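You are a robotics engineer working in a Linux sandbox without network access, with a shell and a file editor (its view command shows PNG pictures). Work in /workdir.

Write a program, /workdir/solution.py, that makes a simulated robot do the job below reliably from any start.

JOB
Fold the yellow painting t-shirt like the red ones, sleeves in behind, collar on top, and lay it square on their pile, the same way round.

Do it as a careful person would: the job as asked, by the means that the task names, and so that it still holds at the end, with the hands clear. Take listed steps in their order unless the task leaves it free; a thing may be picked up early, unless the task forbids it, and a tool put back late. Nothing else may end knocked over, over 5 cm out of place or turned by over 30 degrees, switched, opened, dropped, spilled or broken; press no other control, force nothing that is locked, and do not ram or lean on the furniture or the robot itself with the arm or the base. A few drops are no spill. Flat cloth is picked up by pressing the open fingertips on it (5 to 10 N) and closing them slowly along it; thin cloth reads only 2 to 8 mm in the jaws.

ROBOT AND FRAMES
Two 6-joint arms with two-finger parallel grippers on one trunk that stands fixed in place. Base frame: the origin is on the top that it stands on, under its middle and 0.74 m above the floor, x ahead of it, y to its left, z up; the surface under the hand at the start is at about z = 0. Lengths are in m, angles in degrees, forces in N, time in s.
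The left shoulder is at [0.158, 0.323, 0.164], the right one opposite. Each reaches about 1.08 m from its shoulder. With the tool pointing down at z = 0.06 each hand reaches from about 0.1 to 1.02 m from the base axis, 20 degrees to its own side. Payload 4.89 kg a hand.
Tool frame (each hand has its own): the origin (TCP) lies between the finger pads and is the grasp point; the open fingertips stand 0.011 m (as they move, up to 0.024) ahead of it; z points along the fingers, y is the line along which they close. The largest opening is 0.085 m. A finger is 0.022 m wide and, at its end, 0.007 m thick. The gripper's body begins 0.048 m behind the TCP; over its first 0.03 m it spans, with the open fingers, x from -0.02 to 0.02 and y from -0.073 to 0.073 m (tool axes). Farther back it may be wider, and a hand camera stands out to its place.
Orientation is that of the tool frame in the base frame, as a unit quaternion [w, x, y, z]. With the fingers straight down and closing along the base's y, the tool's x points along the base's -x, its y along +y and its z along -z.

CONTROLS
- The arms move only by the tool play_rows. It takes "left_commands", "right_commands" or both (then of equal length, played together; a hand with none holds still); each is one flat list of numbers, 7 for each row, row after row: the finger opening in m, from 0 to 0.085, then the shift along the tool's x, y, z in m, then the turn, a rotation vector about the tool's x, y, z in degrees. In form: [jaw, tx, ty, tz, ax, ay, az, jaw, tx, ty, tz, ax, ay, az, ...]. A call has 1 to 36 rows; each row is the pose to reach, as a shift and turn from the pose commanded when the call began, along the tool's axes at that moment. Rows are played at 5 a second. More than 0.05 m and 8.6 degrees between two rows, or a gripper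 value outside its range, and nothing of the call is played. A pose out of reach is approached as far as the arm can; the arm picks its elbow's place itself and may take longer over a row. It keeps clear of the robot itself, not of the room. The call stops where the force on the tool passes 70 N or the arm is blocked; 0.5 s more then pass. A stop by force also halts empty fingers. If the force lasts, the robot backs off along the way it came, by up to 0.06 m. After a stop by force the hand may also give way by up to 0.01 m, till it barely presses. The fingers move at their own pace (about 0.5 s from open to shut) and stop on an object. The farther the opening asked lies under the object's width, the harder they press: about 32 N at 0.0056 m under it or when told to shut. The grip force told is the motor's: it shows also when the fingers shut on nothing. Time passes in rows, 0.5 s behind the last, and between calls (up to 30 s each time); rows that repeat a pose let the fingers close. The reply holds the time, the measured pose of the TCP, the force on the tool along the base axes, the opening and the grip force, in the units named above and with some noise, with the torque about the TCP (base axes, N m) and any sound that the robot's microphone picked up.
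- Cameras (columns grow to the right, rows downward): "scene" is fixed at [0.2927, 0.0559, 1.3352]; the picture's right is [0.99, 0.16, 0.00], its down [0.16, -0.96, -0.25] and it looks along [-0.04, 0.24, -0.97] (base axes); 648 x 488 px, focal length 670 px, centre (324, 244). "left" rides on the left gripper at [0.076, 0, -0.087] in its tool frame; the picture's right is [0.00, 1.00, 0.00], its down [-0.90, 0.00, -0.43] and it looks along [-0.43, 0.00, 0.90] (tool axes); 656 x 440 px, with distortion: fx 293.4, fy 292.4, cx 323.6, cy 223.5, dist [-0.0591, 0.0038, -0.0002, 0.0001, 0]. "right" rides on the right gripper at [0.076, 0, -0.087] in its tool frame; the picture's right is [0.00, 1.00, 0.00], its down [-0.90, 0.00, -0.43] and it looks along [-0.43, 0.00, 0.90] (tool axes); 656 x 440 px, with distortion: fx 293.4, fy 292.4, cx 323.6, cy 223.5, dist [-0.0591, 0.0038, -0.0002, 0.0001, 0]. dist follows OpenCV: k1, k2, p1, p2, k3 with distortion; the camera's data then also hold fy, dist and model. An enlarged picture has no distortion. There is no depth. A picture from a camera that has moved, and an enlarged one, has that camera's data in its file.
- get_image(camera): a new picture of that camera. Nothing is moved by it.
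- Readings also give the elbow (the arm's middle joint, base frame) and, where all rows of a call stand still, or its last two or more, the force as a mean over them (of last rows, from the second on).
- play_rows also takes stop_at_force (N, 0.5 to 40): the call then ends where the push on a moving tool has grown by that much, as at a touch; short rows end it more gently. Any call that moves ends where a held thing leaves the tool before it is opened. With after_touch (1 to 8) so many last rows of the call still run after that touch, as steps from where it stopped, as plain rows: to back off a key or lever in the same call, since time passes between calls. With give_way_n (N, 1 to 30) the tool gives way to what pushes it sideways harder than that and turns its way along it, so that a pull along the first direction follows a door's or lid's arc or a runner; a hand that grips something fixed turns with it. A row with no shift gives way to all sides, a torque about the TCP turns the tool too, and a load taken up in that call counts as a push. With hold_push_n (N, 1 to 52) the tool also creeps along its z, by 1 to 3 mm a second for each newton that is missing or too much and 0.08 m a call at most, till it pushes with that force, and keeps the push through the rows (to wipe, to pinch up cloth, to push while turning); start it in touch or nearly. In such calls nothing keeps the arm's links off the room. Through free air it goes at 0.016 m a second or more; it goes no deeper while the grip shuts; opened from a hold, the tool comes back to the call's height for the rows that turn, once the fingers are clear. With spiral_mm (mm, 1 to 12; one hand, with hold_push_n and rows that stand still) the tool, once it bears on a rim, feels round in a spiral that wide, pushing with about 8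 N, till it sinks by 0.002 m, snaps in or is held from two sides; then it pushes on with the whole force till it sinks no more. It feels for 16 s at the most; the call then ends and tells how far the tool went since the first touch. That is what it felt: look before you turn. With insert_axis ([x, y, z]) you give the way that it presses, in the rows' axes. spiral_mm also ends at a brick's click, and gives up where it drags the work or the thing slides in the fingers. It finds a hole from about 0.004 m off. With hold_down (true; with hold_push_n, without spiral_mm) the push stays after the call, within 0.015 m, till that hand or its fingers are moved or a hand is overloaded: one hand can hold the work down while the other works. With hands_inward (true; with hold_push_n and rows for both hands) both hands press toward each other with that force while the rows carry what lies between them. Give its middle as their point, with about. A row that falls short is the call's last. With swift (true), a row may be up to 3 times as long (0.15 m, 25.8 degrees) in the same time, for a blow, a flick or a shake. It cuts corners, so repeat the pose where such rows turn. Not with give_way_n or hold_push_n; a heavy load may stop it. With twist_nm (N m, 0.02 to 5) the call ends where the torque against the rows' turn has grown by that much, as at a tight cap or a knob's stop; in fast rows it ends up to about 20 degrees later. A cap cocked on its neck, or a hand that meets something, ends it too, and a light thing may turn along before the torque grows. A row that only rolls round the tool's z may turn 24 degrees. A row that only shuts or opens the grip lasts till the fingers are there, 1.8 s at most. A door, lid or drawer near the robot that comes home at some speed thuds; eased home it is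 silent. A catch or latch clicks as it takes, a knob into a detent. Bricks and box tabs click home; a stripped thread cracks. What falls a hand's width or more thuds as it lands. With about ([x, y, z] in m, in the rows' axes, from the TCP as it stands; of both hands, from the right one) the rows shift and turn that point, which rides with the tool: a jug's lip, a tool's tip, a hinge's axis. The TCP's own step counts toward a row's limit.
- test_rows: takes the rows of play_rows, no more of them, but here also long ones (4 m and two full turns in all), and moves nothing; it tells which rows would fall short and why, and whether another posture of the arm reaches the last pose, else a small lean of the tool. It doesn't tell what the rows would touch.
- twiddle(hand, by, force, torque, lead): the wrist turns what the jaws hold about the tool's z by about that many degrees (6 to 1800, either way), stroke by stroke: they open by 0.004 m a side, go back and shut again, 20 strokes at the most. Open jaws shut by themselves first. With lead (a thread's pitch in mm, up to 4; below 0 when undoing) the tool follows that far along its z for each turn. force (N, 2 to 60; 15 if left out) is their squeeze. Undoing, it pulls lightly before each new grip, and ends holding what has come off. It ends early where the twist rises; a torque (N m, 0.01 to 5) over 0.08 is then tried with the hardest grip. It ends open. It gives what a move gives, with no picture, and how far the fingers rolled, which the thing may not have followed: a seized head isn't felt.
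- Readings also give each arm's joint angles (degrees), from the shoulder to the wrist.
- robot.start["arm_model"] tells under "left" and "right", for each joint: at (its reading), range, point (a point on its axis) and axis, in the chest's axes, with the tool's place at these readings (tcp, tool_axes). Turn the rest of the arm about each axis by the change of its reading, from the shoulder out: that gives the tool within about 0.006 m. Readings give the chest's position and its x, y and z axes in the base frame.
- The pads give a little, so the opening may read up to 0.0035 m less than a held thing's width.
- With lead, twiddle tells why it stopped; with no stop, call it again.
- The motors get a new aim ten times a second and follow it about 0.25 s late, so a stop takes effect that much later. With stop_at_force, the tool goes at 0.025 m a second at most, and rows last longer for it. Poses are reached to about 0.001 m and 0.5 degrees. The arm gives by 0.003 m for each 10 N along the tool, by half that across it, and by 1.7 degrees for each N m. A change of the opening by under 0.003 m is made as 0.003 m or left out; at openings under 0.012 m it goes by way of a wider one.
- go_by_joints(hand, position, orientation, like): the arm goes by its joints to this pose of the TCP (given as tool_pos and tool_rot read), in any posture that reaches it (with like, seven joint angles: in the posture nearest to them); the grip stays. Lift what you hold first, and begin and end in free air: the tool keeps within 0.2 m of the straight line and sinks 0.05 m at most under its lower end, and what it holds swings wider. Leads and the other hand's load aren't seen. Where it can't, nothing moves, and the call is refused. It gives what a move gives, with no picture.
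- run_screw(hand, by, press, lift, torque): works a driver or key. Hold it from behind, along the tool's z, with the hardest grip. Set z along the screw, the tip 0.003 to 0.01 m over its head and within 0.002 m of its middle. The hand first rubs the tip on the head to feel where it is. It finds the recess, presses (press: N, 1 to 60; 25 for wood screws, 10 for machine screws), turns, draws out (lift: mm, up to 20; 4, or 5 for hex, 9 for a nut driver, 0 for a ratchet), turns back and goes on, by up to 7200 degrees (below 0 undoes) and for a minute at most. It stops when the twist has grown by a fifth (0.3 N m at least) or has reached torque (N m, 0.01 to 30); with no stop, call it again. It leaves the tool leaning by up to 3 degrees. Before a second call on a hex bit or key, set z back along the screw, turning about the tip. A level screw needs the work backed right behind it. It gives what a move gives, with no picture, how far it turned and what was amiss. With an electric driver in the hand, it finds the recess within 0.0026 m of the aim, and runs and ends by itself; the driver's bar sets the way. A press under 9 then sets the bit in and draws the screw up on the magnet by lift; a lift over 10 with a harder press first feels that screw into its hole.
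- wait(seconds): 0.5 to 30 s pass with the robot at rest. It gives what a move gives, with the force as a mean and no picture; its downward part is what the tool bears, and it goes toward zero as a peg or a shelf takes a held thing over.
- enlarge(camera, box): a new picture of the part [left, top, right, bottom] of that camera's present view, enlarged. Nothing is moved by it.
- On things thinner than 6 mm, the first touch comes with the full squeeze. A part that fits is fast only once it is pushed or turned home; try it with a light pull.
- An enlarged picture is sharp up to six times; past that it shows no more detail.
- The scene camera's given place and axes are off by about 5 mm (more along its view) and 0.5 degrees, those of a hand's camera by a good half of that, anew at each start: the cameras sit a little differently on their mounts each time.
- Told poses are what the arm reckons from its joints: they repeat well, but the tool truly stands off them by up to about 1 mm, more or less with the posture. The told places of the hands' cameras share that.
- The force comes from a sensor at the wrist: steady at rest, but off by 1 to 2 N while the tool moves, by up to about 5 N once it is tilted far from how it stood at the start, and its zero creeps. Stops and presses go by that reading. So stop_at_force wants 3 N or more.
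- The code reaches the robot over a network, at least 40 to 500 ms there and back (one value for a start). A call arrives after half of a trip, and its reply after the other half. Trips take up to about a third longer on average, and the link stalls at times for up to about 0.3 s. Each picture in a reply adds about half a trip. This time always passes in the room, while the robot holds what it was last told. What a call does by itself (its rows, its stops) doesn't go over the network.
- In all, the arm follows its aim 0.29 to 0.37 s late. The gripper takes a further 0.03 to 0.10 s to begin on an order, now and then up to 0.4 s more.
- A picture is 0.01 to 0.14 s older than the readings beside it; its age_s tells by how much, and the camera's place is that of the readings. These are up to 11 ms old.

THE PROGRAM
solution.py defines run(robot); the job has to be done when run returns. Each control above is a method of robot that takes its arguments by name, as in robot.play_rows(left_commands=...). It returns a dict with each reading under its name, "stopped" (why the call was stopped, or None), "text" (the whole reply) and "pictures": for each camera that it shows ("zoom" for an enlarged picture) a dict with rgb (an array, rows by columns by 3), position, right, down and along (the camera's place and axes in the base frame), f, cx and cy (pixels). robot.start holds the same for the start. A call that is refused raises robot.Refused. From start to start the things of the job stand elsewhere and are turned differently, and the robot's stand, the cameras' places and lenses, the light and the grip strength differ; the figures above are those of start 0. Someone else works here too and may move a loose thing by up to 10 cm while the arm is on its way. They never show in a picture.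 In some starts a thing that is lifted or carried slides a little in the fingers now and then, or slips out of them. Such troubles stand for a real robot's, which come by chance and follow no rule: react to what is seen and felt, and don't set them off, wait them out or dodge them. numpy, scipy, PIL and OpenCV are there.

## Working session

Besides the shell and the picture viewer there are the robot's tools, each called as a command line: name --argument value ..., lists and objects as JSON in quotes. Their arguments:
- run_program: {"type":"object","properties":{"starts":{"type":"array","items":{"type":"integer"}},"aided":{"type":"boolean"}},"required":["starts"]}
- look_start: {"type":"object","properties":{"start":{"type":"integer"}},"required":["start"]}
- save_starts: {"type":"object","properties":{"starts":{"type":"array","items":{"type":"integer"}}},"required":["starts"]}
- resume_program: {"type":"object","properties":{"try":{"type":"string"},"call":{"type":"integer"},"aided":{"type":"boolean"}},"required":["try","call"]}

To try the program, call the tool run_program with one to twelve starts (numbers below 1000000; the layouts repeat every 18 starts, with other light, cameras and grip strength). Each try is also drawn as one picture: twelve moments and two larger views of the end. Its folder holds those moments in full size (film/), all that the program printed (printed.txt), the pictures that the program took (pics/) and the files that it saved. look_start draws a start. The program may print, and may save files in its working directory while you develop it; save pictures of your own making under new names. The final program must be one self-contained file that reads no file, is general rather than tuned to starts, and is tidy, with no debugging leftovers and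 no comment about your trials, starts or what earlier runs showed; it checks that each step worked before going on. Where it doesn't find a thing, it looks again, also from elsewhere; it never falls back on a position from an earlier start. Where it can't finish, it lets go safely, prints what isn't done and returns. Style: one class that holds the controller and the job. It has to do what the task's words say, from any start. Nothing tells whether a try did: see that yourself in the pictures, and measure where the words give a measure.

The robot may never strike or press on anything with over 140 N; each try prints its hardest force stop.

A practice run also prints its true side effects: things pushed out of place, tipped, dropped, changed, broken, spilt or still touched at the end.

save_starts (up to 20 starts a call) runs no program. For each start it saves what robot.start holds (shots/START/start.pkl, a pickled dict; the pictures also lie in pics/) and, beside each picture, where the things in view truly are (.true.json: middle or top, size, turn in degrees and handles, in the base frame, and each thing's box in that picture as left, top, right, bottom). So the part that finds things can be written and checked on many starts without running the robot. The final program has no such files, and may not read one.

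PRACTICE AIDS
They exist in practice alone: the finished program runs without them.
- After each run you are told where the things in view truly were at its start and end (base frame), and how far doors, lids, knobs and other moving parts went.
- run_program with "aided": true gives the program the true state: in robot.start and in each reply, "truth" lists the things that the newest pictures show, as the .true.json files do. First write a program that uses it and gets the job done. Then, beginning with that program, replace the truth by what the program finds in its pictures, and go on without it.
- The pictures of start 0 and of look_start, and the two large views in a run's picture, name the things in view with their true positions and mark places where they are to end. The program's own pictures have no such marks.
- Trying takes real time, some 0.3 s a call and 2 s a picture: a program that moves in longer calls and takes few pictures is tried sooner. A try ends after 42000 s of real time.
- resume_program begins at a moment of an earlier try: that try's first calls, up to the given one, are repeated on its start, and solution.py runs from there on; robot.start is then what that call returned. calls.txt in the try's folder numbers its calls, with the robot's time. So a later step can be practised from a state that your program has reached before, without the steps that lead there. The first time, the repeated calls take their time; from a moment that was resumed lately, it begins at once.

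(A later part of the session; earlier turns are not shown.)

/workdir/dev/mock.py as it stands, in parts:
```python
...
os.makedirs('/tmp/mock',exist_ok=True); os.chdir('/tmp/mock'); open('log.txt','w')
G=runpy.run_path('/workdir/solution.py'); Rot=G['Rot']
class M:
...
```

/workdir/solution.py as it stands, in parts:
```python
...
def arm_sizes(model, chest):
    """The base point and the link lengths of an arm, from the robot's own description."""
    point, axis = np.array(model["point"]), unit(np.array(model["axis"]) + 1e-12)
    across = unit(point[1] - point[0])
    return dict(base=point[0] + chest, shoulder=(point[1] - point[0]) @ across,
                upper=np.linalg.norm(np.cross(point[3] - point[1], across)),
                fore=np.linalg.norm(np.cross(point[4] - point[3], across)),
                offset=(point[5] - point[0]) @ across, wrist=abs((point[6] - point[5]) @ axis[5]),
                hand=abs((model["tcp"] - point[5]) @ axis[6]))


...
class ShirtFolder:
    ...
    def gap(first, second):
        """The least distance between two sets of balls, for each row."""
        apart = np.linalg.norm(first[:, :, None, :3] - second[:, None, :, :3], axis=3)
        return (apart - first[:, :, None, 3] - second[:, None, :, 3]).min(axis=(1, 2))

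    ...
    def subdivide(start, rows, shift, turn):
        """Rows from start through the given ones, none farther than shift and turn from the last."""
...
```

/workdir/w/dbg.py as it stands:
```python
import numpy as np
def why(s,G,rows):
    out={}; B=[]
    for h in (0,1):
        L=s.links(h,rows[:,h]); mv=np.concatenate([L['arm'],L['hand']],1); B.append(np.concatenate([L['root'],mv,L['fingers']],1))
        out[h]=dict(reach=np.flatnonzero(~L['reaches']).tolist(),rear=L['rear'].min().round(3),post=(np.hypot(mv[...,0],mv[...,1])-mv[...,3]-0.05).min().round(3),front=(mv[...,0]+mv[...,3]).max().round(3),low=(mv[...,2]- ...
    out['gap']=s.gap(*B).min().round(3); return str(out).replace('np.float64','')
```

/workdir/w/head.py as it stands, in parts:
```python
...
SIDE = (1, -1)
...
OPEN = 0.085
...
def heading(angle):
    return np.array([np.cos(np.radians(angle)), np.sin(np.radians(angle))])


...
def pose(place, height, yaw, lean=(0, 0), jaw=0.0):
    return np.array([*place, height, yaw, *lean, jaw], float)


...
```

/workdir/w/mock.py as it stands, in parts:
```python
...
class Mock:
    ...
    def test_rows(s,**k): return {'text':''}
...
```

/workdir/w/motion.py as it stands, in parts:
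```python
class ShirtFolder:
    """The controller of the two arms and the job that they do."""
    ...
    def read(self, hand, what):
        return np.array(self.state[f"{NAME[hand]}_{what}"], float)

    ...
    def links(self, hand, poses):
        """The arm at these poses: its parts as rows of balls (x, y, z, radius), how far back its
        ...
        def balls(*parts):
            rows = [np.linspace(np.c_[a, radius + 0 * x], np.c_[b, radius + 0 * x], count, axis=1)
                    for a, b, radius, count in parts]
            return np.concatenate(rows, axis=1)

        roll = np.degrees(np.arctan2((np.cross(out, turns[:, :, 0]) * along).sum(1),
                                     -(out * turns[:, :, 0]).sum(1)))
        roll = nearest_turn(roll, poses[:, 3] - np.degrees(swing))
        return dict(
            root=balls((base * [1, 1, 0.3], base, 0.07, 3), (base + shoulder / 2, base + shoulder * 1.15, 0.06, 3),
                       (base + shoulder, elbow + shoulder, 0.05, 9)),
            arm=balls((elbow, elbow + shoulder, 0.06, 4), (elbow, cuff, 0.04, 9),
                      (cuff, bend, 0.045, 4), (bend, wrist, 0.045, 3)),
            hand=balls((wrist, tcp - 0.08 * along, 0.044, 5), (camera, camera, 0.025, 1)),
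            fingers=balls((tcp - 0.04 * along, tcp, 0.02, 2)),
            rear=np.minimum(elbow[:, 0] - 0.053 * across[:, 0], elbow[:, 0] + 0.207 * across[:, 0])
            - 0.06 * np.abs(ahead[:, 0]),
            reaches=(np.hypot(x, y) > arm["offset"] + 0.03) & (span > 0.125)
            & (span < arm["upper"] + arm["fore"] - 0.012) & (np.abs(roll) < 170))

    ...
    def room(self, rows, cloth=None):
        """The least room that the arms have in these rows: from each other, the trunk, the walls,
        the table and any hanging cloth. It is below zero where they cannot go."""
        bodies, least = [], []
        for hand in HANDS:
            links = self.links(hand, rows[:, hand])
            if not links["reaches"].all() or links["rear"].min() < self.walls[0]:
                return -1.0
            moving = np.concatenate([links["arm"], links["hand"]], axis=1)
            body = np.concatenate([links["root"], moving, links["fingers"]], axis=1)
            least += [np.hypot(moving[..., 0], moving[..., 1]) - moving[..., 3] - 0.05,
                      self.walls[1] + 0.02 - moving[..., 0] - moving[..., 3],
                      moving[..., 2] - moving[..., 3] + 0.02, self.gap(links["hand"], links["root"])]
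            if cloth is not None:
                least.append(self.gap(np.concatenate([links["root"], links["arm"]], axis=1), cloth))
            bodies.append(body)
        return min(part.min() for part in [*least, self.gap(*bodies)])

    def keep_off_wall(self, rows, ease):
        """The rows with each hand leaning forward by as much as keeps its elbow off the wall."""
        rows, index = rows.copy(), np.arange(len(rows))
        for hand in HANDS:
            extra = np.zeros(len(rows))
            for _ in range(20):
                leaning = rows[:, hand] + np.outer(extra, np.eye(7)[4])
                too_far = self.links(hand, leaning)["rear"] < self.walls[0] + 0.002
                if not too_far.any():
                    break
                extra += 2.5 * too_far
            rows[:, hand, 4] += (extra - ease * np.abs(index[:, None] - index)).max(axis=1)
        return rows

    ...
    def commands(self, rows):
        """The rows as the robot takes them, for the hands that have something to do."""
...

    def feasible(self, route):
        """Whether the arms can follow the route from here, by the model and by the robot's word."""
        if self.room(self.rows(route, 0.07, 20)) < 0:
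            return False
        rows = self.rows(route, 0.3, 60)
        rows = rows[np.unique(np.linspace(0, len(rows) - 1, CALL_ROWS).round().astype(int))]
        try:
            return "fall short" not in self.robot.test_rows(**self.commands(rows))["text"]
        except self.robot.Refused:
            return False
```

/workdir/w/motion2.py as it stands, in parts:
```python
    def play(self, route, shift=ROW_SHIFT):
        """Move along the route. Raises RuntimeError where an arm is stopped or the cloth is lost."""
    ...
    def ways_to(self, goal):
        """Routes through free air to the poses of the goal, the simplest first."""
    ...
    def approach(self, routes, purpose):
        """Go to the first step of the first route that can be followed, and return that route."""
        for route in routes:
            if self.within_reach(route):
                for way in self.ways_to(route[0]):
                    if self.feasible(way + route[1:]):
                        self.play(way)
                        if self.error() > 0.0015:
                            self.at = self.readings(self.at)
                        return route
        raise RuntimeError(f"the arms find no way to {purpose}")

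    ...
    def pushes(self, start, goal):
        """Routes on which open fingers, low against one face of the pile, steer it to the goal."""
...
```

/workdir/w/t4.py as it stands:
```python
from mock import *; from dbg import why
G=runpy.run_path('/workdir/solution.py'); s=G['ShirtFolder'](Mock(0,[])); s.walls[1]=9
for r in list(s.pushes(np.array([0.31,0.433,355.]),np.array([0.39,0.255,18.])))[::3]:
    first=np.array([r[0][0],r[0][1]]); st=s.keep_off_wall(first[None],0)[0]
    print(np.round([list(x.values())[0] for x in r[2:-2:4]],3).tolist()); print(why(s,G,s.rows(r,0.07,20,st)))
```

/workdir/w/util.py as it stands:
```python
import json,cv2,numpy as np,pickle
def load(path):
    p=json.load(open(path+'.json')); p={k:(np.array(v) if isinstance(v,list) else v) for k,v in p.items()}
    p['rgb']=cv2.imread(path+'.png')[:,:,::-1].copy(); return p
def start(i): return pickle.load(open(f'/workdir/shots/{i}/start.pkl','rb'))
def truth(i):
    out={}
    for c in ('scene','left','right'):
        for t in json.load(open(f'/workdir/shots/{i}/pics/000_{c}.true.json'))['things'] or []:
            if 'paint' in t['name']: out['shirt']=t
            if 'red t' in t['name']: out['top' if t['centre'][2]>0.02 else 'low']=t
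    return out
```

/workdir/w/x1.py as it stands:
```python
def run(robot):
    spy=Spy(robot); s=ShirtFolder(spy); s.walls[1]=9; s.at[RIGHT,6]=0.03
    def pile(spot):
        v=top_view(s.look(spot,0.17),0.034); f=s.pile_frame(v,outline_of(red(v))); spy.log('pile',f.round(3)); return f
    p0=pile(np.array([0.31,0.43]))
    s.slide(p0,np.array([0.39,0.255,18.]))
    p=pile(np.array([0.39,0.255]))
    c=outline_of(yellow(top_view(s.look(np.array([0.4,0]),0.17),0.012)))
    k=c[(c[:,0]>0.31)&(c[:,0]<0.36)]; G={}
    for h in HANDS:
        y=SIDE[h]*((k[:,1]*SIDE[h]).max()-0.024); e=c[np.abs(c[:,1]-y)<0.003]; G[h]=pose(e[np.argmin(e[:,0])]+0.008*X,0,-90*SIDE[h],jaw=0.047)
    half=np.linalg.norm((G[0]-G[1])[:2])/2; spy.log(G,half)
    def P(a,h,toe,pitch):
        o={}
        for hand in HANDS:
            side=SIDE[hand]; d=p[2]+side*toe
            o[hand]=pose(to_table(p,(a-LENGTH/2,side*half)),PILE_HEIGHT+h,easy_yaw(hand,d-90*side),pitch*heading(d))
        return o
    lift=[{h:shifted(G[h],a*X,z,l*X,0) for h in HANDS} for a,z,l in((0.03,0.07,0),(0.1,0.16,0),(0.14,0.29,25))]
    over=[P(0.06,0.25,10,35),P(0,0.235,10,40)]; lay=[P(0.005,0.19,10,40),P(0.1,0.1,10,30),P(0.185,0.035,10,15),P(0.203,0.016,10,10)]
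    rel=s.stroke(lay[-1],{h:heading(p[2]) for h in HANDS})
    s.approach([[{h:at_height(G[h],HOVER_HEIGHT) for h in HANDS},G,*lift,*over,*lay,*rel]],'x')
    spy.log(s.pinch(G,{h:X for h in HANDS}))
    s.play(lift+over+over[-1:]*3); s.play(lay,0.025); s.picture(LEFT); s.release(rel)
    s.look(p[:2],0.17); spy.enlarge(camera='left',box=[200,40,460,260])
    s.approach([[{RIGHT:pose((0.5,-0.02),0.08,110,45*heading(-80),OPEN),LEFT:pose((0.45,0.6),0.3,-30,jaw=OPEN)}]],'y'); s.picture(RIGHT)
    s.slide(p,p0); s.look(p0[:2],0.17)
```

```bash
cd /workdir; ls -d runs/* | tail -3; cat runs/018_start0/log.txt | cut -c1-300
```

```text
runs/016_start0
runs/017_start0
runs/018_start0
[170.0|   2|  2] rows 11 l[0.369 0.43  0.302] F[0.2, 0.1, -0.6] w0.0853 r[ 0.419 -0.42   0.224] F[-0.1, 0.6, -0.6] w0.0304  
[170.0|   3|  3] get_image left
[170.0|   3|  3]    own [[0.468, -0.015, 0.012], [0.461, 0.016, 0.007], [0.428, 0.015, 0.012], [0.401, 0.019, 0.016]] neck [0.511, 0.012, 0.002] open 0.3 top 0.049
[170.0|   3|  3]    red [0.31, 0.433, 0.031] -5.0
[170.0|   3|  3]    red [0.3, 0.435, 0.01] -7.0
[170.0|   3|  3] pile [3.1000e-01 4.3100e-01 3.5589e+02]
[170.0|   3|  4] test left hand would fall short: row 12, 13, 14 (row 12: the arm would meet the robot's body; short by 0.02 m and 2.0 degrees; another 
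[170.0|   3|  5] test left hand would fall short: row 13, 14, 15 (row 13: the arm would meet the robot's body; short by 0.02 m and 2.0 degrees; another 
[170.0|   4|  6] test left hand would fall short: row 13, 14, 15 (row 13: the arm would meet the robot's body; short by 0.02 m and 2.0 degrees; another 
[170.0|   4|  7] test left hand would fall short: row 15, 16, 17 (row 15: the arm would meet the robot's body; short by 0.02 m and 2.0 degrees; another 
[170.0|   4|  8] test left hand would fall short: row 16, 17, 18 (row 16: the arm would meet the robot's body; short by 0.02 m and 2.0 degrees; another 
[170.0|   4|  9] test left hand would fall short: row 16, 17, 18 (row 16: the arm would meet the robot's body; short by 0.02 m and 2.0 degrees; another 
[170.0|   5| 10] test left hand would fall short: row 15, 16, 17 (row 15: the arm would meet the robot's body; short by 0.02 m and 2.0 degrees; another 
[170.0|   5| 11] test left hand would fall short: row 16, 17, 18 (row 16: the arm would meet the robot's body; short by 0.02 m and 2.0 degrees; another 
[170.0|   5| 12] test left hand would fall short: row 16, 17, 18 (row 16: the arm would meet the robot's body; short by 0.02 m and 2.0 degrees; another 
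[170.0|   5| 13] test left hand would fall short: row 13, 14, 15 (row 13: the arm would meet the robot's body; short by 0.02 m and 2.0 degrees; another 
[170.0|   5| 14] test left hand would fall short: row 14, 15, 16 (row 14: the arm would meet the robot's body; short by 0.02 m and 2.0 degrees; another 
[170.0|   6| 15] test left hand would fall short: row 14, 15, 16 (row 14: the arm would meet the robot's body; short by 0.02 m and 2.0 degrees; another 
[170.0|   6| 16] test left hand would fall short: row 12, 13, 14 (row 12: the arm would meet the robot's body; short by 0.02 m and 2.0 degrees; another 
[170.0|   6| 17] test left hand would fall short: row 13, 14, 15 (row 13: the arm would meet the robot's body; short by 0.02 m and 2.0 degrees; another 
[170.0|   6| 18] test left hand would fall short: row 13, 14, 15 (row 13: the arm would meet the robot's body; short by 0.02 m and 2.0 degrees; another 
[170.0|   6| 19] test left hand would fall short: row 15, 16, 17 (row 15: the arm would meet the robot's body; short by 0.02 m and 2.0 degrees; another 
[170.0|   7| 20] test left hand would fall short: row 17, 18, 19 (row 17: the arm would meet the robot's body; short by 0.02 m and 2.0 degrees; another 
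[170.0|   7| 21] test left hand would fall short: row 17, 18, 19 (row 17: the arm would meet the robot's body; short by 0.02 m and 2.0 degrees; another 
[170.0|   7| 22] test left hand would fall short: row 15, 16, 17 (row 15: the arm would meet the robot's body; short by 0.02 m and 2.0 degrees; another 
[170.0|   7| 23] test left hand would fall short: row 16, 17, 18 (row 16: the arm would meet the robot's body; short by 0.02 m and 2.0 degrees; another 
[170.0|   8| 24] test left hand would fall short: row 16, 17, 18 (row 16: the arm would meet the robot's body; short by 0.02 m and 2.0 degrees; another 
[170.0|   8| 25] test left hand would fall short: row 13, 14, 15 (row 13: the arm would meet the robot's body; short by 0.02 m and 2.0 degrees; another 
[170.0|   8| 26] test left hand would fall short: row 15, 16, 17 (row 15: the arm would meet the robot's body; short by 0.02 m and 2.0 degrees; another 
[170.0|   8| 27] test left hand would fall short: row 15, 16, 17 (row 15: the arm would meet the robot's body; short by 0.02 m and 2.0 degrees; another 
[170.0|   8| 28] test left hand would fall short: row 12, 13, 14 (row 12: the arm would meet the robot's body; short by 0.02 m and 2.0 degrees; another 
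[170.0|   9| 29] test left hand would fall short: row 14, 15, 16 (row 14: the arm would meet the robot's body; short by 0.02 m and 2.0 degrees; another 
[170.0|   9| 30] test left hand would fall short: row 14, 15, 16 (row 14: the arm would meet the robot's body; short by 0.02 m and 2.0 degrees; another 
[170.0|   9| 31] test left hand would fall short: row 15, 16, 17 (row 15: the arm would meet the robot's body; short by 0.02 m and 2.0 degrees; another 
[170.0|   9| 32] test left hand would fall short: row 17, 18, 19 (row 17: the arm would meet the robot's body; short by 0.02 m and 2.0 degrees; another 
[170.0|  10| 33] test left hand would fall short: row 17, 18, 19 (row 17: the arm would meet the robot's body; short by 0.02 m and 2.0 degrees; another 
[170.0|  10| 34] test left hand would fall short: row 15, 16, 17 (row 15: the arm would meet the robot's body; short by 0.02 m and 2.0 degrees; another 
[170.0|  10| 35] test left hand would fall short: row 17, 18, 19 (row 17: the arm would meet the robot's body; short by 0.02 m and 2.0 degrees; another 
[170.0|  10| 36] test left hand would fall short: row 17, 18, 19 (row 17: the arm would meet the robot's body; short by 0.02 m and 2.0 degrees; another 
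[170.0|  10| 37] test left hand would fall short: row 13, 14, 15 (row 13: the arm would meet the robot's body; short by 0.02 m and 2.0 degrees; another 
[170.0|  11| 38] test left hand would fall short: row 15, 16, 17 (row 15: the arm would meet the robot's body; short by 0.02 m and 2.0 degrees; another 
[170.0|  11| 39] test left hand would fall short: row 15, 16, 17 (row 15: the arm would meet the robot's body; short by 0.02 m and 2.0 degrees; another 
[170.0|  11| 40] test left hand would fall short: row 12, 13, 14 (row 12: the arm would meet the robot's body; short by 0.02 m and 2.0 degrees; another 
[170.0|  11| 41] test left hand would fall short: row 13, 14, 15 (row 13: the arm would meet the robot's body; short by 0.02 m and 2.0 degrees; another 
[170.0|  11| 42] test left hand would fall short: row 13, 14, 15 (row 13: the arm would meet the robot's body; short by 0.02 m and 2.0 degrees; another 
[170.0|  12| 43] test left hand would fall short: row 14, 15, 16 (row 14: the arm would meet the robot's body; short by 0.02 m and 2.0 degrees; another 
[170.0|  12| 44] test left hand would fall short: row 15, 16, 17 (row 15: the arm would meet the robot's body; short by 0.02 m and 2.0 degrees; another 
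[170.0|  12| 45] test left hand would fall short: row 15, 16, 17 (row 15: the arm would meet the robot's body; short by 0.02 m and 2.0 degrees; another 
[170.0|  12| 46] test left hand would fall short: row 14, 15, 16 (row 14: the arm would meet the robot's body; short by 0.02 m and 2.0 degrees; another 
[170.0|  13| 47] test left hand would fall short: row 15, 16, 17 (row 15: the arm would meet the robot's body; short by 0.02 m and 2.0 degrees; another 
[170.0|  13| 48] test left hand would fall short: row 15, 16, 17 (row 15: the arm would meet the robot's body; short by 0.02 m and 2.0 degrees; another 
[170.0|  13| 49] test left hand would fall short: row 13, 14, 15 (row 13: the arm would meet the robot's body; short by 0.02 m and 2.0 degrees; another 
[170.0|  13| 50] test left hand would fall short: row 14, 15, 16 (row 14: the arm would meet the robot's body; short by 0.02 m and 2.0 degrees; another 
[170.0|  13| 51] test left hand would fall short: row 14, 15, 16 (row 14: the arm would meet the robot's body; short by 0.02 m and 2.0 degrees; another 
[170.0|  14| 52] test left hand would fall short: row 12, 13, 14 (row 12: the arm would meet the robot's body; short by 0.02 m and 2.0 degrees; another 
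[170.0|  14| 53] test left hand would fall short: row 13, 14, 15 (row 13: the arm would meet the robot's body; short by 0.02 m and 2.0 degrees; another 
[170.0|  14| 54] test left hand would fall short: row 13, 14, 15 (row 13: the arm would meet the robot's body; short by 0.02 m and 2.0 degrees; another 
[170.0|  14| 55] test left hand would fall short: row 14, 15, 16 (row 14: the arm would meet the robot's body; short by 0.02 m and 2.0 degrees; another 
[170.0|  14| 56] test left hand would fall short: row 16, 17, 18 (row 16: the arm would meet the robot's body; short by 0.02 m and 2.0 degrees; another 
[170.0|  15| 57] test left hand would fall short: row 16, 17, 18 (row 16: the arm would meet the robot's body; short by 0.02 m and 2.0 degrees; another 
[170.0|  15| 58] test left hand would fall short: row 14, 15, 16 (row 14: the arm would meet the robot's body; short by 0.02 m and 2.0 degrees; another 
[170.0|  15| 59] test left hand would fall short: row 15, 16, 17 (row 15: the arm would meet the robot's body; short by 0.02 m and 2.0 degrees; another 
[170.0|  15| 60] test left hand would fall short: row 15, 16, 17 (row 15: the arm would meet the robot's body; short by 0.02 m and 2.0 degrees; another 
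[170.0|  15| 61] test left hand would fall short: row 13, 14, 15 (row 13: the arm would meet the robot's body; short by 0.02 m and 2.0 degrees; another 
[170.0|  16| 62] test left hand would fall short: row 15, 16, 17 (row 15: the arm would meet the robot's body; short by 0.02 m and 2.0 degrees; another 
[170.0|  16| 63] test left hand would fall short: row 15, 16, 17 (row 15: the arm would meet the robot's body; short by 0.02 m and 2.0 degrees; another 
[170.0|  16| 64] test left hand would fall short: row 12, 13, 14 (row 12: the arm would meet the robot's body; short by 0.02 m and 2.0 degrees; another 
[170.0|  16| 65] test left hand would fall short: row 14, 15, 16 (row 14: the arm would meet the robot's body; short by 0.02 m and 2.0 degrees; another 
[170.0|  16| 66] test left hand would fall short: row 14, 15, 16 (row 14: the arm would meet the robot's body; short by 0.02 m and 2.0 degrees; another 
[170.0|  17| 67] test left hand would fall short: row 14, 15, 16 (row 14: the arm would meet the robot's body; short by 0.02 m and 2.0 degrees; another 
[170.0|  17| 68] test left hand would fall short: row 16, 17, 18 (row 16: the arm would meet the robot's body; short by 0.02 m and 2.0 degrees; another 
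[170.0|  17| 69] test left hand would fall short: row 16, 17, 18 (row 16: the arm would meet the robot's body; short by 0.02 m and 2.0 degrees; another 
[170.0|  17| 70] test left hand would fall short: row 14, 15, 16 (row 14: the arm would meet the robot's body; short by 0.02 m and 2.0 degrees; another 
[170.0|  17| 71] test left hand would fall short: row 16, 17, 18 (row 16: the arm would meet the robot's body; short by 0.02 m and 2.0 degrees; another 
[170.0|  18| 72] test left hand would fall short: row 16, 17, 18 (row 16: the arm would meet the robot's body; short by 0.02 m and 2.0 degrees; another 
[170.0|  18| 73] test left hand would fall short: row 13, 14, 15 (row 13: the arm would meet the robot's body; short by 0.02 m and 2.0 degrees; another 
[170.0|  18| 74] test left hand would fall short: row 15, 16, 17 (row 15: the arm would meet the robot's body; short by 0.02 m and 2.0 degrees; another 
[170.0|  18| 75] test left hand would fall short: row 15, 16, 17 (row 15: the arm would meet the robot's body; short by 0.02 m and 2.0 degrees; another 
```

```bash
cd /workdir/w && cat > x2.py <<'EOF'
def run(robot):
    s=ShirtFolder(robot); s.walls=[-9,9]; rng=np.random.default_rng(1); data=[]
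    def rnd(h,x,y,z):
        a=rng.uniform(0,360); l=rng.choice([0,22,rng.uniform(0,65)])
        return pose((x,y),z,-SIDE[h]*rng.uniform(-90,190),l*heading(a),rng.choice([0,0.04,0.085]))
    def probe(step,kind):
        rows=s.rows([step],0.3,60); fine=s.rows([step],0.012,4)
        if not all(s.links(h,fine[:,h])['reaches'].all() for h in HANDS): return 0
        r=s.room(fine)
        if r>0.1 or r<-0.01: return 0
        data.append((kind,s.at.copy(),rows,robot.test_rows(**s.commands(rows))['text'])); return 1
    s.play([{0:pose((0.42,0.33),0.15,-45,jaw=OPEN),1:pose((0.42,-0.65),0.3,45,jaw=OPEN)}])
    n=0
    while n<500: n+=probe({0:rnd(0,rng.uniform(0.05,0.4),rng.uniform(-0.1,0.72),rng.choice([0,0,rng.uniform(0,0.5)]))},'one')
    s.play([{0:pose((0.42,0.2),0.15,-90,jaw=OPEN),1:pose((0.42,-0.2),0.15,90,jaw=OPEN)}])
    n=0
    while n<500:
        c=np.array([rng.uniform(0.15,0.5),rng.uniform(-0.4,0.4)]); d=rng.uniform(0.05,0.17)*heading(rng.uniform(0,180)); z=rng.choice([0,rng.uniform(0,0.3)])
        n+=probe({0:rnd(0,*(c+d),z),1:rnd(1,*(c-d),z)},'two')
    s.play([{0:pose((0.45,0.65),0.3,-30,jaw=OPEN),1:pose((0.4,0.05),0.15,60,jaw=OPEN)}])
    n=0
    while n<250: n+=probe({1:rnd(1,rng.uniform(0.05,0.35),rng.uniform(0.0,0.45),rng.choice([0,0,rng.uniform(0,0.5)]))},'cross')
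    pickle.dump(data,open('probe.pkl','wb'))
EOF
cat head.py motion.py motion2.py shim.py x2.py > ../solution.py
```

```text
(no output)
```

run_program --starts '[0]'

```text
start 0: the program ran to its end; ended at 161 s after 1253 calls; force stops 0; side effects: none; picture: runs/019_start0/film.png
truly, at the start (base frame, m): painting t-shirt middle [0.231, 0.147, 0.026], its own corners (two of the hem, then the upper outer ends) [[0.212, 0.146, 0.001], [0.266, 0.107, 0.001], [0.301, 0.082, 0.005], [0.141, 0.188, 0.001]], the middle of its top edge [0.277, 0.042, 0.001], 24% lying open; teal box left front ear middle [0.47, 0.622, 0.002], turned to -0.0 degrees (shut 90.0, open 0.0); teal box left side middle [0.382, 0.622, 0.002], turned to 0.0 degrees (shut 90.0, open 0.0); teal box front wall middle [0.468, 0.745, 0.002], turned to -0.0 degrees (shut 90.0, open 0.0); teal box wall top middle [0.493, 0.745, 0.002], turned to -0.0 degrees (shut 90.0, open 0.0); teal box inner wall middle [0.517, 0.745, 0.002], turned to 0.0 degrees (shut 90.0, open 0.0); teal box middle [0.382, 0.745, 0.002], turned 90.0 degrees; teal box left back ear middle [0.297, 0.622, 0.002], turned to 0.0 degrees (shut 90.0, open 0.0); teal box back wall middle [0.296, 0.745, 0.002], turned to -0.0 degrees (shut 90.0, open 0.0); folded red t-shirt middle [0.31, 0.433, 0.031], turned 85.0 degrees; teal box right front ear middle [0.47, 0.868, 0.002], turned to -0.0 degrees (shut 90.0, open 0.0); folded red t-shirt middle [0.3, 0.435, 0.01], turned 83.0 degrees; teal box left lid wing middle [0.213, 0.632, 0.002], turned to 0.0 degrees (shut 90.0, open 0.0); teal box right side middle [0.382, 0.868, 0.002], turned to 0.0 degrees (shut 90.0, open 0.0); teal box lid middle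 [0.216, 0.745, 0.002], turned to -0.0 degrees (shut 90.0, open 0.0); teal box right back ear middle [0.297, 0.868, 0.002], turned to 0.0 degrees (shut 90.0, open 0.0)
truly, at the end (base frame, m): painting t-shirt middle [0.231, 0.147, 0.026], its own corners (two of the hem, then the upper outer ends) [[0.212, 0.146, 0.001], [0.266, 0.107, 0.001], [0.301, 0.082, 0.005], [0.141, 0.188, 0.001]], the middle of its top edge [0.277, 0.042, 0.001], 24% lying open; teal box left front ear middle [0.47, 0.622, 0.002], turned to -0.0 degrees (shut 90.0, open 0.0); teal box left side middle [0.382, 0.622, 0.002], turned to 0.0 degrees (shut 90.0, open 0.0); teal box front wall middle [0.468, 0.745, 0.002], turned to -0.0 degrees (shut 90.0, open 0.0); teal box wall top middle [0.493, 0.745, 0.002], turned to -0.0 degrees (shut 90.0, open 0.0); teal box inner wall middle [0.517, 0.745, 0.002], turned to 0.0 degrees (shut 90.0, open 0.0); teal box middle [0.382, 0.745, 0.002], turned 90.0 degrees; teal box left back ear middle [0.297, 0.622, 0.002], turned to 0.0 degrees (shut 90.0, open 0.0); teal box back wall middle [0.296, 0.745, 0.002], turned to -0.0 degrees (shut 90.0, open 0.0); teal box right front ear middle [0.47, 0.868, 0.002], turned to -0.0 degrees (shut 90.0, open 0.0); folded red t-shirt middle [0.31, 0.433, 0.031], turned 85.0 degrees; teal box right side middle [0.382, 0.868, 0.002], turned to 0.0 degrees (shut 90.0, open 0.0); teal box left lid wing middle [0.213, 0.632, 0.002], turned to 0.0 degrees (shut 90.0, open 0.0); teal box lid middle [0.216, 0.745, 0.002], turned to -0.0 degrees (shut 90.0, open 0.0); folded red t-shirt middle [0.3, 0.435, 0.01], turned 83.0 degrees; teal box right back ear middle [0.297, 0.868, 0.002], turned to 0.0 degrees (shut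 90.0, open 0.0)
truly, parts that move: teal box left front ear turns from 90 (shut) to 0 (open) degrees: -0 at the start, -0 to -0 on the way, -0 at the end; teal box left side turns from 90 (shut) to 0 (open) degrees: 0 at the start, 0 to 0 on the way, 0 at the end; teal box front wall turns from 90 (shut) to 0 (open) degrees: -0 at the start, -0 to -0 on the way, -0 at the end; teal box wall top turns from 90 (shut) to 0 (open) degrees: -0 at the start, -0 to -0 on the way, -0 at the end; teal box inner wall turns from 90 (shut) to 0 (open) degrees: 0 at the start, 0 to 0 on the way, 0 at the end; teal box left back ear turns from 90 (shut) to 0 (open) degrees: 0 at the start, 0 to 0 on the way, 0 at the end; teal box back wall turns from 90 (shut) to 0 (open) degrees: -0 at the start, -0 to -0 on the way, -0 at the end; teal box right front ear turns from 90 (shut) to 0 (open) degrees: -0 at the start, -0 to -0 on the way, -0 at the end
```

```bash
cd /workdir/w && cat > t5.py <<'EOF'
from mock import *; import re,collections
G=runpy.run_path('/workdir/solution.py'); s=G['ShirtFolder'](Mock(0,[])); s.walls=[-9,9]
D=pickle.load(open('/workdir/runs/019_start0/probe.pkl','rb'))
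def reason(t):
    m=re.findall(r'\(row \d+: ([^;)]*)',t); return m[0] if m else 'ok'
print(collections.Counter((k,reason(t)) for k,_,_,t in D))
parts={'base':(0,3),'shoulder':(3,6),'upper':(6,15),'elbow':(15,19),'fore':(19,28),'cuff':(28,32),'wrist':(32,35),'hand':(35,40),'cam':(40,41),'fing':(41,43)}
def feats(at,rows):
    fine=s.subdivide(at,rows,0.012,3); B=[]; F={}
    for h in (0,1):
        L=s.links(h,fine[:,h]); B.append(np.concatenate([L[k] for k in('root','arm','hand','fingers')],1))
    P=lambda h,k:B[h][:,parts[k][0]:parts[k][1]]
    for k in parts:
        F['post',k]=min((np.hypot(P(h,k)[...,0],P(h,k)[...,1])-P(h,k)[...,3]).min() for h in(0,1))
    for a in ('cuff','wrist','hand','cam','fing'):
        for b in ('base','shoulder','upper')+(('fore',) if a in('hand','cam','fing') else ()): F['own',a,b]=min(s.gap(P(h,a),P(h,b)).min() for h in(0,1))
    ks=list(parts)
    for i,a in enumerate(ks):
        for b in ks[i:]: F['two',a,b]=min(s.gap(P(0,a),P(1,b)).min(),s.gap(P(1,a),P(0,b)).min())
    return F
X=[(k,reason(t),feats(at,rows),rows[-1],t) for k,at,rows,t in D]; pickle.dump(X,open('/tmp/X.pkl','wb'))
ok=[x for x in X if x[1]=='ok']; lo={k:np.sort([x[2][k] for x in ok])[:4] for k in X[0][2]}
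bad=[x for x in X if x[1]!='ok']
for k,v in lo.items():
    n=sum(x[2][k]<v[0] for x in bad)
    if n: print(k,v.round(3),n)
un=[x for x in bad if not any(x[2][k]<v[0] for k,v in lo.items())]
print(len(un),collections.Counter((x[0],x[1]) for x in un))
EOF
python3 t5.py
```

```text
Counter({('one', 'ok'): 449, ('two', 'ok'): 441, ('cross', 'ok'): 213, ('one', "the arm would meet the robot's body"): 48, ('two', "the arm would meet the robot's body"): 36, ('cross', 'the arm would meet the other arm'): 36, ('two', 'the arm would meet the other arm'): 23, ('one', 'the arm would meet the other arm'): 3, ('cross', "the arm would meet the robot's body"): 1})
('post', 'fore') [0.08  0.09  0.094 0.095] 2
('post', 'cuff') [0.043 0.043 0.045 0.046] 1
('post', 'wrist') [0.041 0.043 0.043 0.045] 1
('own', 'cuff', 'base') [0.03  0.033 0.034 0.034] 55
('own', 'cuff', 'shoulder') [0.042 0.045 0.045 0.046] 54
('own', 'cuff', 'upper') [0.039 0.042 0.042 0.043] 54
('own', 'wrist', 'base') [0.083 0.085 0.085 0.086] 55
('own', 'wrist', 'shoulder') [0.042 0.045 0.045 0.046] 54
('own', 'wrist', 'upper') [0.039 0.042 0.042 0.043] 54
('own', 'hand', 'base') [0.063 0.082 0.084 0.084] 11
('own', 'hand', 'shoulder') [0.039 0.054 0.055 0.059] 13
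('own', 'hand', 'upper') [0.051 0.065 0.071 0.072] 13
('own', 'cam', 'base') [0.041 0.048 0.055 0.055] 4
('own', 'cam', 'shoulder') [0.03  0.032 0.033 0.035] 12
('own', 'cam', 'upper') [0.043 0.044 0.047 0.047] 11
('own', 'fing', 'base') [0.041 0.043 0.056 0.066] 1
('own', 'fing', 'shoulder') [0.04  0.049 0.058 0.062] 1
('own', 'fing', 'upper') [0.04  0.063 0.071 0.083] 1
('two', 'base', 'fore') [0.221 0.231 0.27  0.273] 1
('two', 'base', 'cuff') [0.144 0.148 0.153 0.156] 1
('two', 'base', 'wrist') [0.088 0.091 0.126 0.127] 1
('two', 'base', 'hand') [0.082 0.092 0.101 0.104] 5
('two', 'base', 'cam') [0.048 0.089 0.108 0.116] 1
('two', 'base', 'fing') [0.097 0.103 0.113 0.128] 6
('two', 'shoulder', 'fore') [0.12  0.13  0.145 0.148] 1
('two', 'shoulder', 'cuff') [0.027 0.039 0.042 0.043] 1
('two', 'shoulder', 'wrist') [0.027 0.029 0.037 0.039] 6
('two', 'shoulder', 'hand') [0.007 0.012 0.014 0.02 ] 13
('two', 'shoulder', 'cam') [0.005 0.007 0.015 0.016] 7
('two', 'shoulder', 'fing') [0.029 0.038 0.044 0.055] 4
('two', 'upper', 'fore') [0.111 0.114 0.136 0.146] 3
('two', 'upper', 'wrist') [-0.001  0.017  0.02   0.026] 2
('two', 'upper', 'hand') [0.012 0.029 0.03  0.033] 15
('two', 'upper', 'cam') [0.006 0.026 0.029 0.035] 6
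('two', 'upper', 'fing') [0.043 0.056 0.06  0.062] 7
('two', 'elbow', 'fore') [0.153 0.168 0.187 0.187] 1
('two', 'elbow', 'cuff') [0.062 0.072 0.074 0.081] 2
('two', 'elbow', 'wrist') [0.042 0.045 0.048 0.053] 10
('two', 'elbow', 'hand') [0.043 0.046 0.049 0.05 ] 12
('two', 'elbow', 'cam') [0.043 0.072 0.079 0.105] 2
('two', 'elbow', 'fing') [0.113 0.122 0.128 0.129] 4
('two', 'fore', 'fore') [0.165 0.18  0.181 0.183] 1
('two', 'fore', 'cuff') [0.051 0.083 0.094 0.096] 2
('two', 'fore', 'wrist') [0.051 0.076 0.077 0.08 ] 2
('two', 'fore', 'hand') [0.077 0.078 0.081 0.083] 3
('two', 'fore', 'cam') [0.133 0.134 0.135 0.139] 5
('two', 'fore', 'fing') [0.125 0.182 0.184 0.191] 1
('two', 'cuff', 'cuff') [0.046 0.07  0.074 0.078] 3
('two', 'cuff', 'wrist') [-0.008 -0.007 -0.002  0.   ] 2
('two', 'cuff', 'hand') [-0.007 -0.006 -0.001  0.001] 2
('two', 'cuff', 'cam') [0.066 0.074 0.085 0.092] 1
('two', 'wrist', 'wrist') [-0.008 -0.007 -0.006 -0.004] 2
('two', 'wrist', 'hand') [-0.007 -0.006 -0.005 -0.003] 3
('two', 'wrist', 'cam') [0.018 0.027 0.056 0.062] 2
29 Counter({('one', "the arm would meet the robot's body"): 11, ('two', 'the arm would meet the other arm'): 6, ('cross', 'the arm would meet the other arm'): 6, ('two', "the arm would meet the robot's body"): 4, ('one', 'the arm would meet the other arm'): 1, ('cross', "the arm would meet the robot's body"): 1})
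```

```bash
cd /workdir/w && cat > t6.py <<'EOF'
exec(open('t5.py').read().split('X=[')[0]); X=pickle.load(open('/tmp/X.pkl','rb'))
ok=[x for x in X if x[1]=='ok']
np.set_printoptions(precision=2,suppress=True,linewidth=200)
for why in ("the arm would meet the robot's body","the arm would meet the other arm"):
    bad=[x for x in X if x[1]==why]
    for it in range(4):
        best=max(((sum(x[2][k]<t for x in bad)-0.5*sum(x[2][k]<t for x in ok),k,t) for k in X[0][2] for t in np.arange(0,0.13,0.005)))
        k,t=best[1:]; print(why,len(bad),best,sum(x[2][k]<t for x in ok)); bad=[x for x in bad if x[2][k]>=t]
    for x in bad[:14]: print('  ',x[0],x[3][0],x[3][1] if x[0]!='one' else '',[(k,round(float(v),3)) for k,v in sorted(x[2].items(),key=lambda a:a[1]) if k[:2] not in(('post','base'),)][:3],re.findall('short by [^;)]*',x[4])[0])
r=next(s.pushes(np.array([0.31,0.433,355.]),np.array([0.39,0.255,18.]))); first=np.array([r[0][0],r[0][1]])
F=feats(first,s.rows(r,0.3,60,first)); print([(k,round(float(v),3)) for k,v in sorted(F.items(),key=lambda a:a[1])][:12])
EOF
python3 t6.py
```

```text
Counter({('one', 'ok'): 449, ('two', 'ok'): 441, ('cross', 'ok'): 213, ('one', "the arm would meet the robot's body"): 48, ('two', "the arm would meet the robot's body"): 36, ('cross', 'the arm would meet the other arm'): 36, ('two', 'the arm would meet the other arm'): 23, ('one', 'the arm would meet the other arm'): 3, ('cross', "the arm would meet the robot's body"): 1})
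the arm would meet the robot's body 85 (np.float64(61.5), ('own', 'wrist', 'upper'), np.float64(0.045)) 7
the arm would meet the robot's body 20 (np.float64(11.0), ('own', 'hand', 'upper'), np.float64(0.07)) 2
the arm would meet the robot's body 8 (np.float64(1.5), ('post', 'hand'), np.float64(0.045)) 1
the arm would meet the robot's body 6 (np.float64(1.0), ('own', 'cuff', 'base'), np.float64(0.03)) 0
   one [ 0.09 -0.01  0.   81.02 18.42 12.03  0.04]  [(('post', 'fing'), 0.078), (('post', 'hand'), 0.08), (('own', 'hand', 'fore'), 0.083)] short by 0.012 m and 3.0 degrees
   one [ 0.06 -0.02  0.   76.14 21.97 -1.15  0.09]  [(('post', 'fing'), 0.057), (('post', 'hand'), 0.062), (('post', 'cuff'), 0.082)] short by 0.045 m and 10.0 degrees
   one [  0.1    0.06   0.   -70.97 -13.07   4.11   0.  ]  [(('post', 'wrist'), 0.048), (('post', 'hand'), 0.049), (('own', 'cuff', 'base'), 0.08)] short by 0.011 m and 1.0 degrees
   one [   0.07   -0.05    0.   -124.58   22.2    19.46    0.  ]  [(('post', 'hand'), 0.062), (('post', 'fing'), 0.064), (('own', 'hand', 'fore'), 0.083)] short by 0.043 m and 7.0 degrees
   two [  0.14   0.     0.   -64.68 -29.2   30.71   0.04] [  0.25  -0.04   0.   -26.01 -19.52 -10.14   0.  ] [(('two', 'hand', 'cam'), 0.026), (('two', 'cam', 'fing'), 0.033), (('own', 'cuff', 'base'), 0.042)] short by 0.017 m and 2.0 degrees
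the arm would meet the other arm 62 (np.float64(33.5), ('two', 'upper', 'hand'), np.float64(0.04)) 9
the arm would meet the other arm 24 (np.float64(4.5), ('two', 'wrist', 'hand'), np.float64(0.005)) 13
the arm would meet the other arm 13 (np.float64(3.5), ('two', 'upper', 'cam'), np.float64(0.035)) 3
the arm would meet the other arm 8 (np.float64(1.5), ('two', 'elbow', 'hand'), np.float64(0.05)) 3
   two [   0.19   -0.2     0.   -180.62  -13.1    17.68    0.09] [  0.25  -0.36   0.   128.31  31.81 -15.28   0.09] [(('two', 'shoulder', 'hand'), 0.023), (('two', 'upper', 'hand'), 0.053), (('post', 'cuff'), 0.055)] short by 0.004 m and 1.0 degrees
   two [  0.26  -0.3    0.   -45.5    0.    -0.     0.09] [  0.46  -0.35   0.   159.17   0.23   1.39   0.04] [(('two', 'cuff', 'wrist'), 0.009), (('two', 'wrist', 'wrist'), 0.009), (('two', 'cuff', 'hand'), 0.01)] short by 0.056 m and 5.0 degrees
   cross [  0.45   0.65   0.3  -30.     0.     0.     0.09] [  0.14   0.23   0.   -29.21 -37.3   -7.57   0.09] [(('two', 'shoulder', 'hand'), 0.034), (('post', 'cuff'), 0.041), (('post', 'wrist'), 0.041)] short by 0.07 m and 19.0 degrees
   cross [  0.45   0.65   0.3  -30.     0.     0.     0.09] [  0.25   0.41   0.   118.86  21.78   3.13   0.04] [(('two', 'shoulder', 'hand'), 0.036), (('two', 'upper', 'cuff'), 0.056), (('two', 'upper', 'wrist'), 0.056)] short by 0.11 m and 17.0 degrees
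   cross [  0.45   0.65   0.3  -30.     0.     0.     0.09] [  0.24   0.3    0.    91.71  18.3  -12.21   0.09] [(('two', 'shoulder', 'hand'), 0.015), (('two', 'upper', 'hand'), 0.043), (('two', 'shoulder', 'fing'), 0.055)] short by 0.026 m and 3.0 degrees
[(('own', 'cuff', 'base'), 0.031), (('own', 'cuff', 'upper'), 0.04), (('own', 'wrist', 'upper'), 0.04), (('own', 'cuff', 'shoulder'), 0.042), (('own', 'wrist', 'shoulder'), 0.042), (('own', 'cam', 'shoulder'), 0.064), (('own', 'hand', 'shoulder'), 0.076), (('own', 'cam', 'upper'), 0.082), (('post', 'elbow'), 0.083), (('own', 'wrist', 'base'), 0.083), (('own', 'hand', 'fore'), 0.083), (('own', 'hand', 'upper'), 0.091)]
```

```bash
cd /workdir/w && python3 - <<'EOF'
s=open('motion.py').read()
a=s.index("        return dict(\n            root="); b=s.index("            rear=")
s=s[:a]+'''        return dict(
            root=balls((base * [1, 1, 0.3], base, 0.07, 3), (base + shoulder / 2, base + shoulder * 1.15, 0.06, 3),
                       (base + shoulder, elbow + shoulder, 0.05, 9)),
            arm=balls((elbow, elbow + shoulder, 0.06, 4), (elbow, cuff, 0.04, 9)),
            wrist=balls((cuff, bend, 0.045, 4), (bend, wrist, 0.045, 3)),
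            hand=balls((wrist, tcp - 0.08 * along, 0.044, 5), (camera, camera, 0.025, 1),
                       (tcp - 0.04 * along, tcp, 0.02, 2)),
'''+s[b:]
a=s.index("        bodies, least = [], []"); b=s.index("    def keep_off_wall")
s=s[:a]+'''        arms = [self.links(hand, rows[:, hand]) for hand in HANDS]
        if not all(arm["reaches"].all() and arm["rear"].min() > self.walls[0] for arm in arms):
            return -1.0
        moving = [np.concatenate([arm["arm"], arm["wrist"], arm["hand"]], axis=1) for arm in arms]
        least = [self.gap(*moving) - 0.005]
        for hand, arm in enumerate(arms):
            x, y, z, radius = moving[hand].T
            least += [np.hypot(x, y) - radius - 0.05, self.walls[1] + 0.02 - x - radius, z - radius + 0.02,
                      self.gap(arm["wrist"], arm["root"][:, 3:]) - 0.044, self.gap(arm["hand"], arm["root"]) - 0.04,
                      self.gap(moving[1 - hand], arm["root"]) - 0.035]
            if cloth is not None:
                least.append(self.gap(np.concatenate([arm["root"], arm["arm"], arm["wrist"]], axis=1), cloth))
        return min(part.min() for part in least)

'''+s[b:]
open('motion.py','w').write(s)
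s=open('dbg.py').read().replace("[L['arm'],L['hand']]","[L['arm'],L['wrist'],L['hand']]").replace(",L['fingers']","").replace("lean=","ownw=s.gap(L['wrist'],L['root'][:,3:]).min().round(3),lean=")
open('dbg.py','w').write(s)
s=open('motion2.py').read()
s=s.replace('''                for way in self.ways_to(route[0]):
                    if self.feasible(way + route[1:]):
''','''                ways = (way for way in self.ways_to(route[0]) if self.room(self.rows(way, 0.07, 20)) >= 0)
                for way in itertools.islice(ways, 2):
                    if self.allowed(way + route[1:]):
''')
open('motion2.py','w').write(s)
s=open('motion.py').read()
s=s.replace('''    def feasible(self, route):
        """Whether the arms can follow the route from here, by the model and by the robot's word."""
        if self.room(self.rows(route, 0.07, 20)) < 0:
            return False
''','''    def allowed(self, route):
        """Whether the robot says that it can follow the route from here."""
''')
open('motion.py','w').write(s)
EOF
sed -i 's/np.array(\[0.39,0.255,18.\])/np.array([0.345,0.25,4.])/; s/pile(np.array(\[0.39,0.255\]))/pile(np.array([0.345,0.25]))/' x1.py; sed -i 's/0.39,0.255,18/0.345,0.25,4/' t3.py t4.py
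cat head.py motion.py motion2.py shim.py x1.py > ../solution.py; python3 t4.py | head -2; python3 t3.py | tail -12
```

```text
[[0.318, 0.528, -0.004, 85.0, 1.917, 21.916, 0.085], [0.325, 0.436, -0.004, 89.5, 0.192, 21.999, 0.085], [0.338, 0.345, -0.004, 94.0, -1.535, 21.946, 0.085]]
{0: {'reach': [], 'rear': (-0.171), 'post': (0.07), 'front': (0.38), 'low': (-0.002), 'own': (0.085), 'ownw': (0.063), 'lean': (2.0)}, 1: {'reach': [], 'rear': (-0.15), 'post': (0.129), 'front': (0.465), 'low': (0.204), 'own': (0.259), 'ownw': (0.229), 'lean': (0.0)}, 'gap': (0.299)}
[ 40.2|   0| 24] rows 16 l[0.402 0.25  0.304] F[0, 0, 0] w0.085 r[ 0.42  -0.42   0.224] F[0, 0, 0] w0.03  
[ 40.2|   0| 25] get_image left
[ 40.2|   0| 26] enlarge left
[ 43.1|   0| 28] rows 11 l[0.45  0.6   0.324] F[0, 0, 0] w0.085 r[ 0.503 -0.037  0.097] F[0, 0, 0] w0.085  
[ 43.1|   0| 29] get_image right
[ 46.8|   0| 31] rows 15 l[0.355 0.11  0.11 ] F[0, 0, 0] w0.085 r[ 0.42  -0.42   0.224] F[0, 0, 0] w0.085  
[ 47.9|   0| 32] rows 2 l[0.354 0.115 0.022] F[0, 0, 7] w0.085  
[ 52.2|   0| 33] rows 18 l[0.301 0.329 0.018] F[0, 0, 7] w0.085  
[ 53.5|   0| 34] rows 3 l[0.298 0.289 0.11 ] F[0, 0, 0] w0.085  
[ 57.2|   0| 36] rows 15 l[0.367 0.433 0.304] F[0, 0, 0] w0.085  
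[ 57.2|   0| 37] get_image left
```

resume_program --try "015_start0" --call 79 --aided true

```text
start 0: the program ran to its end; ended at 228 s after 37 calls; force stops 0; side effects: none; picture: runs/020_start0/film.png
truly, at the start (base frame, m): painting t-shirt middle [0.231, 0.147, 0.026], its own corners (two of the hem, then the upper outer ends) [[0.212, 0.146, 0.001], [0.266, 0.107, 0.001], [0.301, 0.082, 0.005], [0.141, 0.188, 0.001]], the middle of its top edge [0.277, 0.042, 0.001], 24% lying open; teal box left front ear middle [0.47, 0.622, 0.002], turned to -0.0 degrees (shut 90.0, open 0.0); teal box left side middle [0.382, 0.622, 0.002], turned to 0.0 degrees (shut 90.0, open 0.0); teal box front wall middle [0.468, 0.745, 0.002], turned to -0.0 degrees (shut 90.0, open 0.0); teal box wall top middle [0.493, 0.745, 0.002], turned to -0.0 degrees (shut 90.0, open 0.0); teal box inner wall middle [0.517, 0.745, 0.002], turned to 0.0 degrees (shut 90.0, open 0.0); teal box middle [0.382, 0.745, 0.002], turned 90.0 degrees; teal box left back ear middle [0.297, 0.622, 0.002], turned to 0.0 degrees (shut 90.0, open 0.0); teal box back wall middle [0.296, 0.745, 0.002], turned to -0.0 degrees (shut 90.0, open 0.0); folded red t-shirt middle [0.31, 0.433, 0.031], turned 85.0 degrees; teal box right front ear middle [0.47, 0.868, 0.002], turned to -0.0 degrees (shut 90.0, open 0.0); folded red t-shirt middle [0.3, 0.435, 0.01], turned 83.0 degrees; teal box left lid wing middle [0.213, 0.632, 0.002], turned to 0.0 degrees (shut 90.0, open 0.0); teal box right side middle [0.382, 0.868, 0.002], turned to 0.0 degrees (shut 90.0, open 0.0); teal box lid middle [0.216, 0.745, 0.002], turned to -0.0 degrees (shut 90.0, open 0.0); teal box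 right back ear middle [0.297, 0.868, 0.002], turned to 0.0 degrees (shut 90.0, open 0.0)
truly, at the end (base frame, m): painting t-shirt middle [0.326, 0.433, 0.054], its own corners (two of the hem, then the upper outer ends) [[0.253, 0.389, 0.05], [0.265, 0.469, 0.047], [0.258, 0.45, 0.053], [0.285, 0.444, 0.051]], the middle of its top edge [0.198, 0.454, 0.039], 33% lying open; teal box left side middle [0.382, 0.622, 0.002], turned to 0.0 degrees (shut 90.0, open 0.0); teal box left back ear middle [0.297, 0.622, 0.002], turned to 0.0 degrees (shut 90.0, open 0.0); teal box left front ear middle [0.47, 0.622, 0.002], turned to -0.0 degrees (shut 90.0, open 0.0); teal box left lid wing middle [0.213, 0.632, 0.002], turned to 0.0 degrees (shut 90.0, open 0.0); teal box middle [0.382, 0.745, 0.002], turned 90.0 degrees; teal box back wall middle [0.296, 0.745, 0.002], turned to -0.0 degrees (shut 90.0, open 0.0); teal box front wall middle [0.468, 0.745, 0.002], turned to -0.0 degrees (shut 90.0, open 0.0)
truly, parts that move: teal box left front ear turns from 90 (shut) to 0 (open) degrees: -0 at the start, -0 to -0 on the way, -0 at the end; teal box left side turns from 90 (shut) to 0 (open) degrees: 0 at the start, 0 to 0 on the way, 0 at the end; teal box front wall turns from 90 (shut) to 0 (open) degrees: -0 at the start, -0 to -0 on the way, -0 at the end; teal box wall top turns from 90 (shut) to 0 (open) degrees: -0 at the start, -0 to -0 on the way, -0 at the end; teal box inner wall turns from 90 (shut) to 0 (open) degrees: 0 at the start, 0 to 0 on the way, 0 at the end; teal box left back ear turns from 90 (shut) to 0 (open) degrees: 0 at the start, 0 to 0 on the way, 0 at the end; teal box back wall turns from 90 (shut) to 0 (open) degrees: -0 at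 the start, -0 to -0 on the way, -0 at the end; teal box right front ear turns from 90 (shut) to 0 (open) degrees: -0 at the start, -0 to -0 on the way, -0 at the end
```

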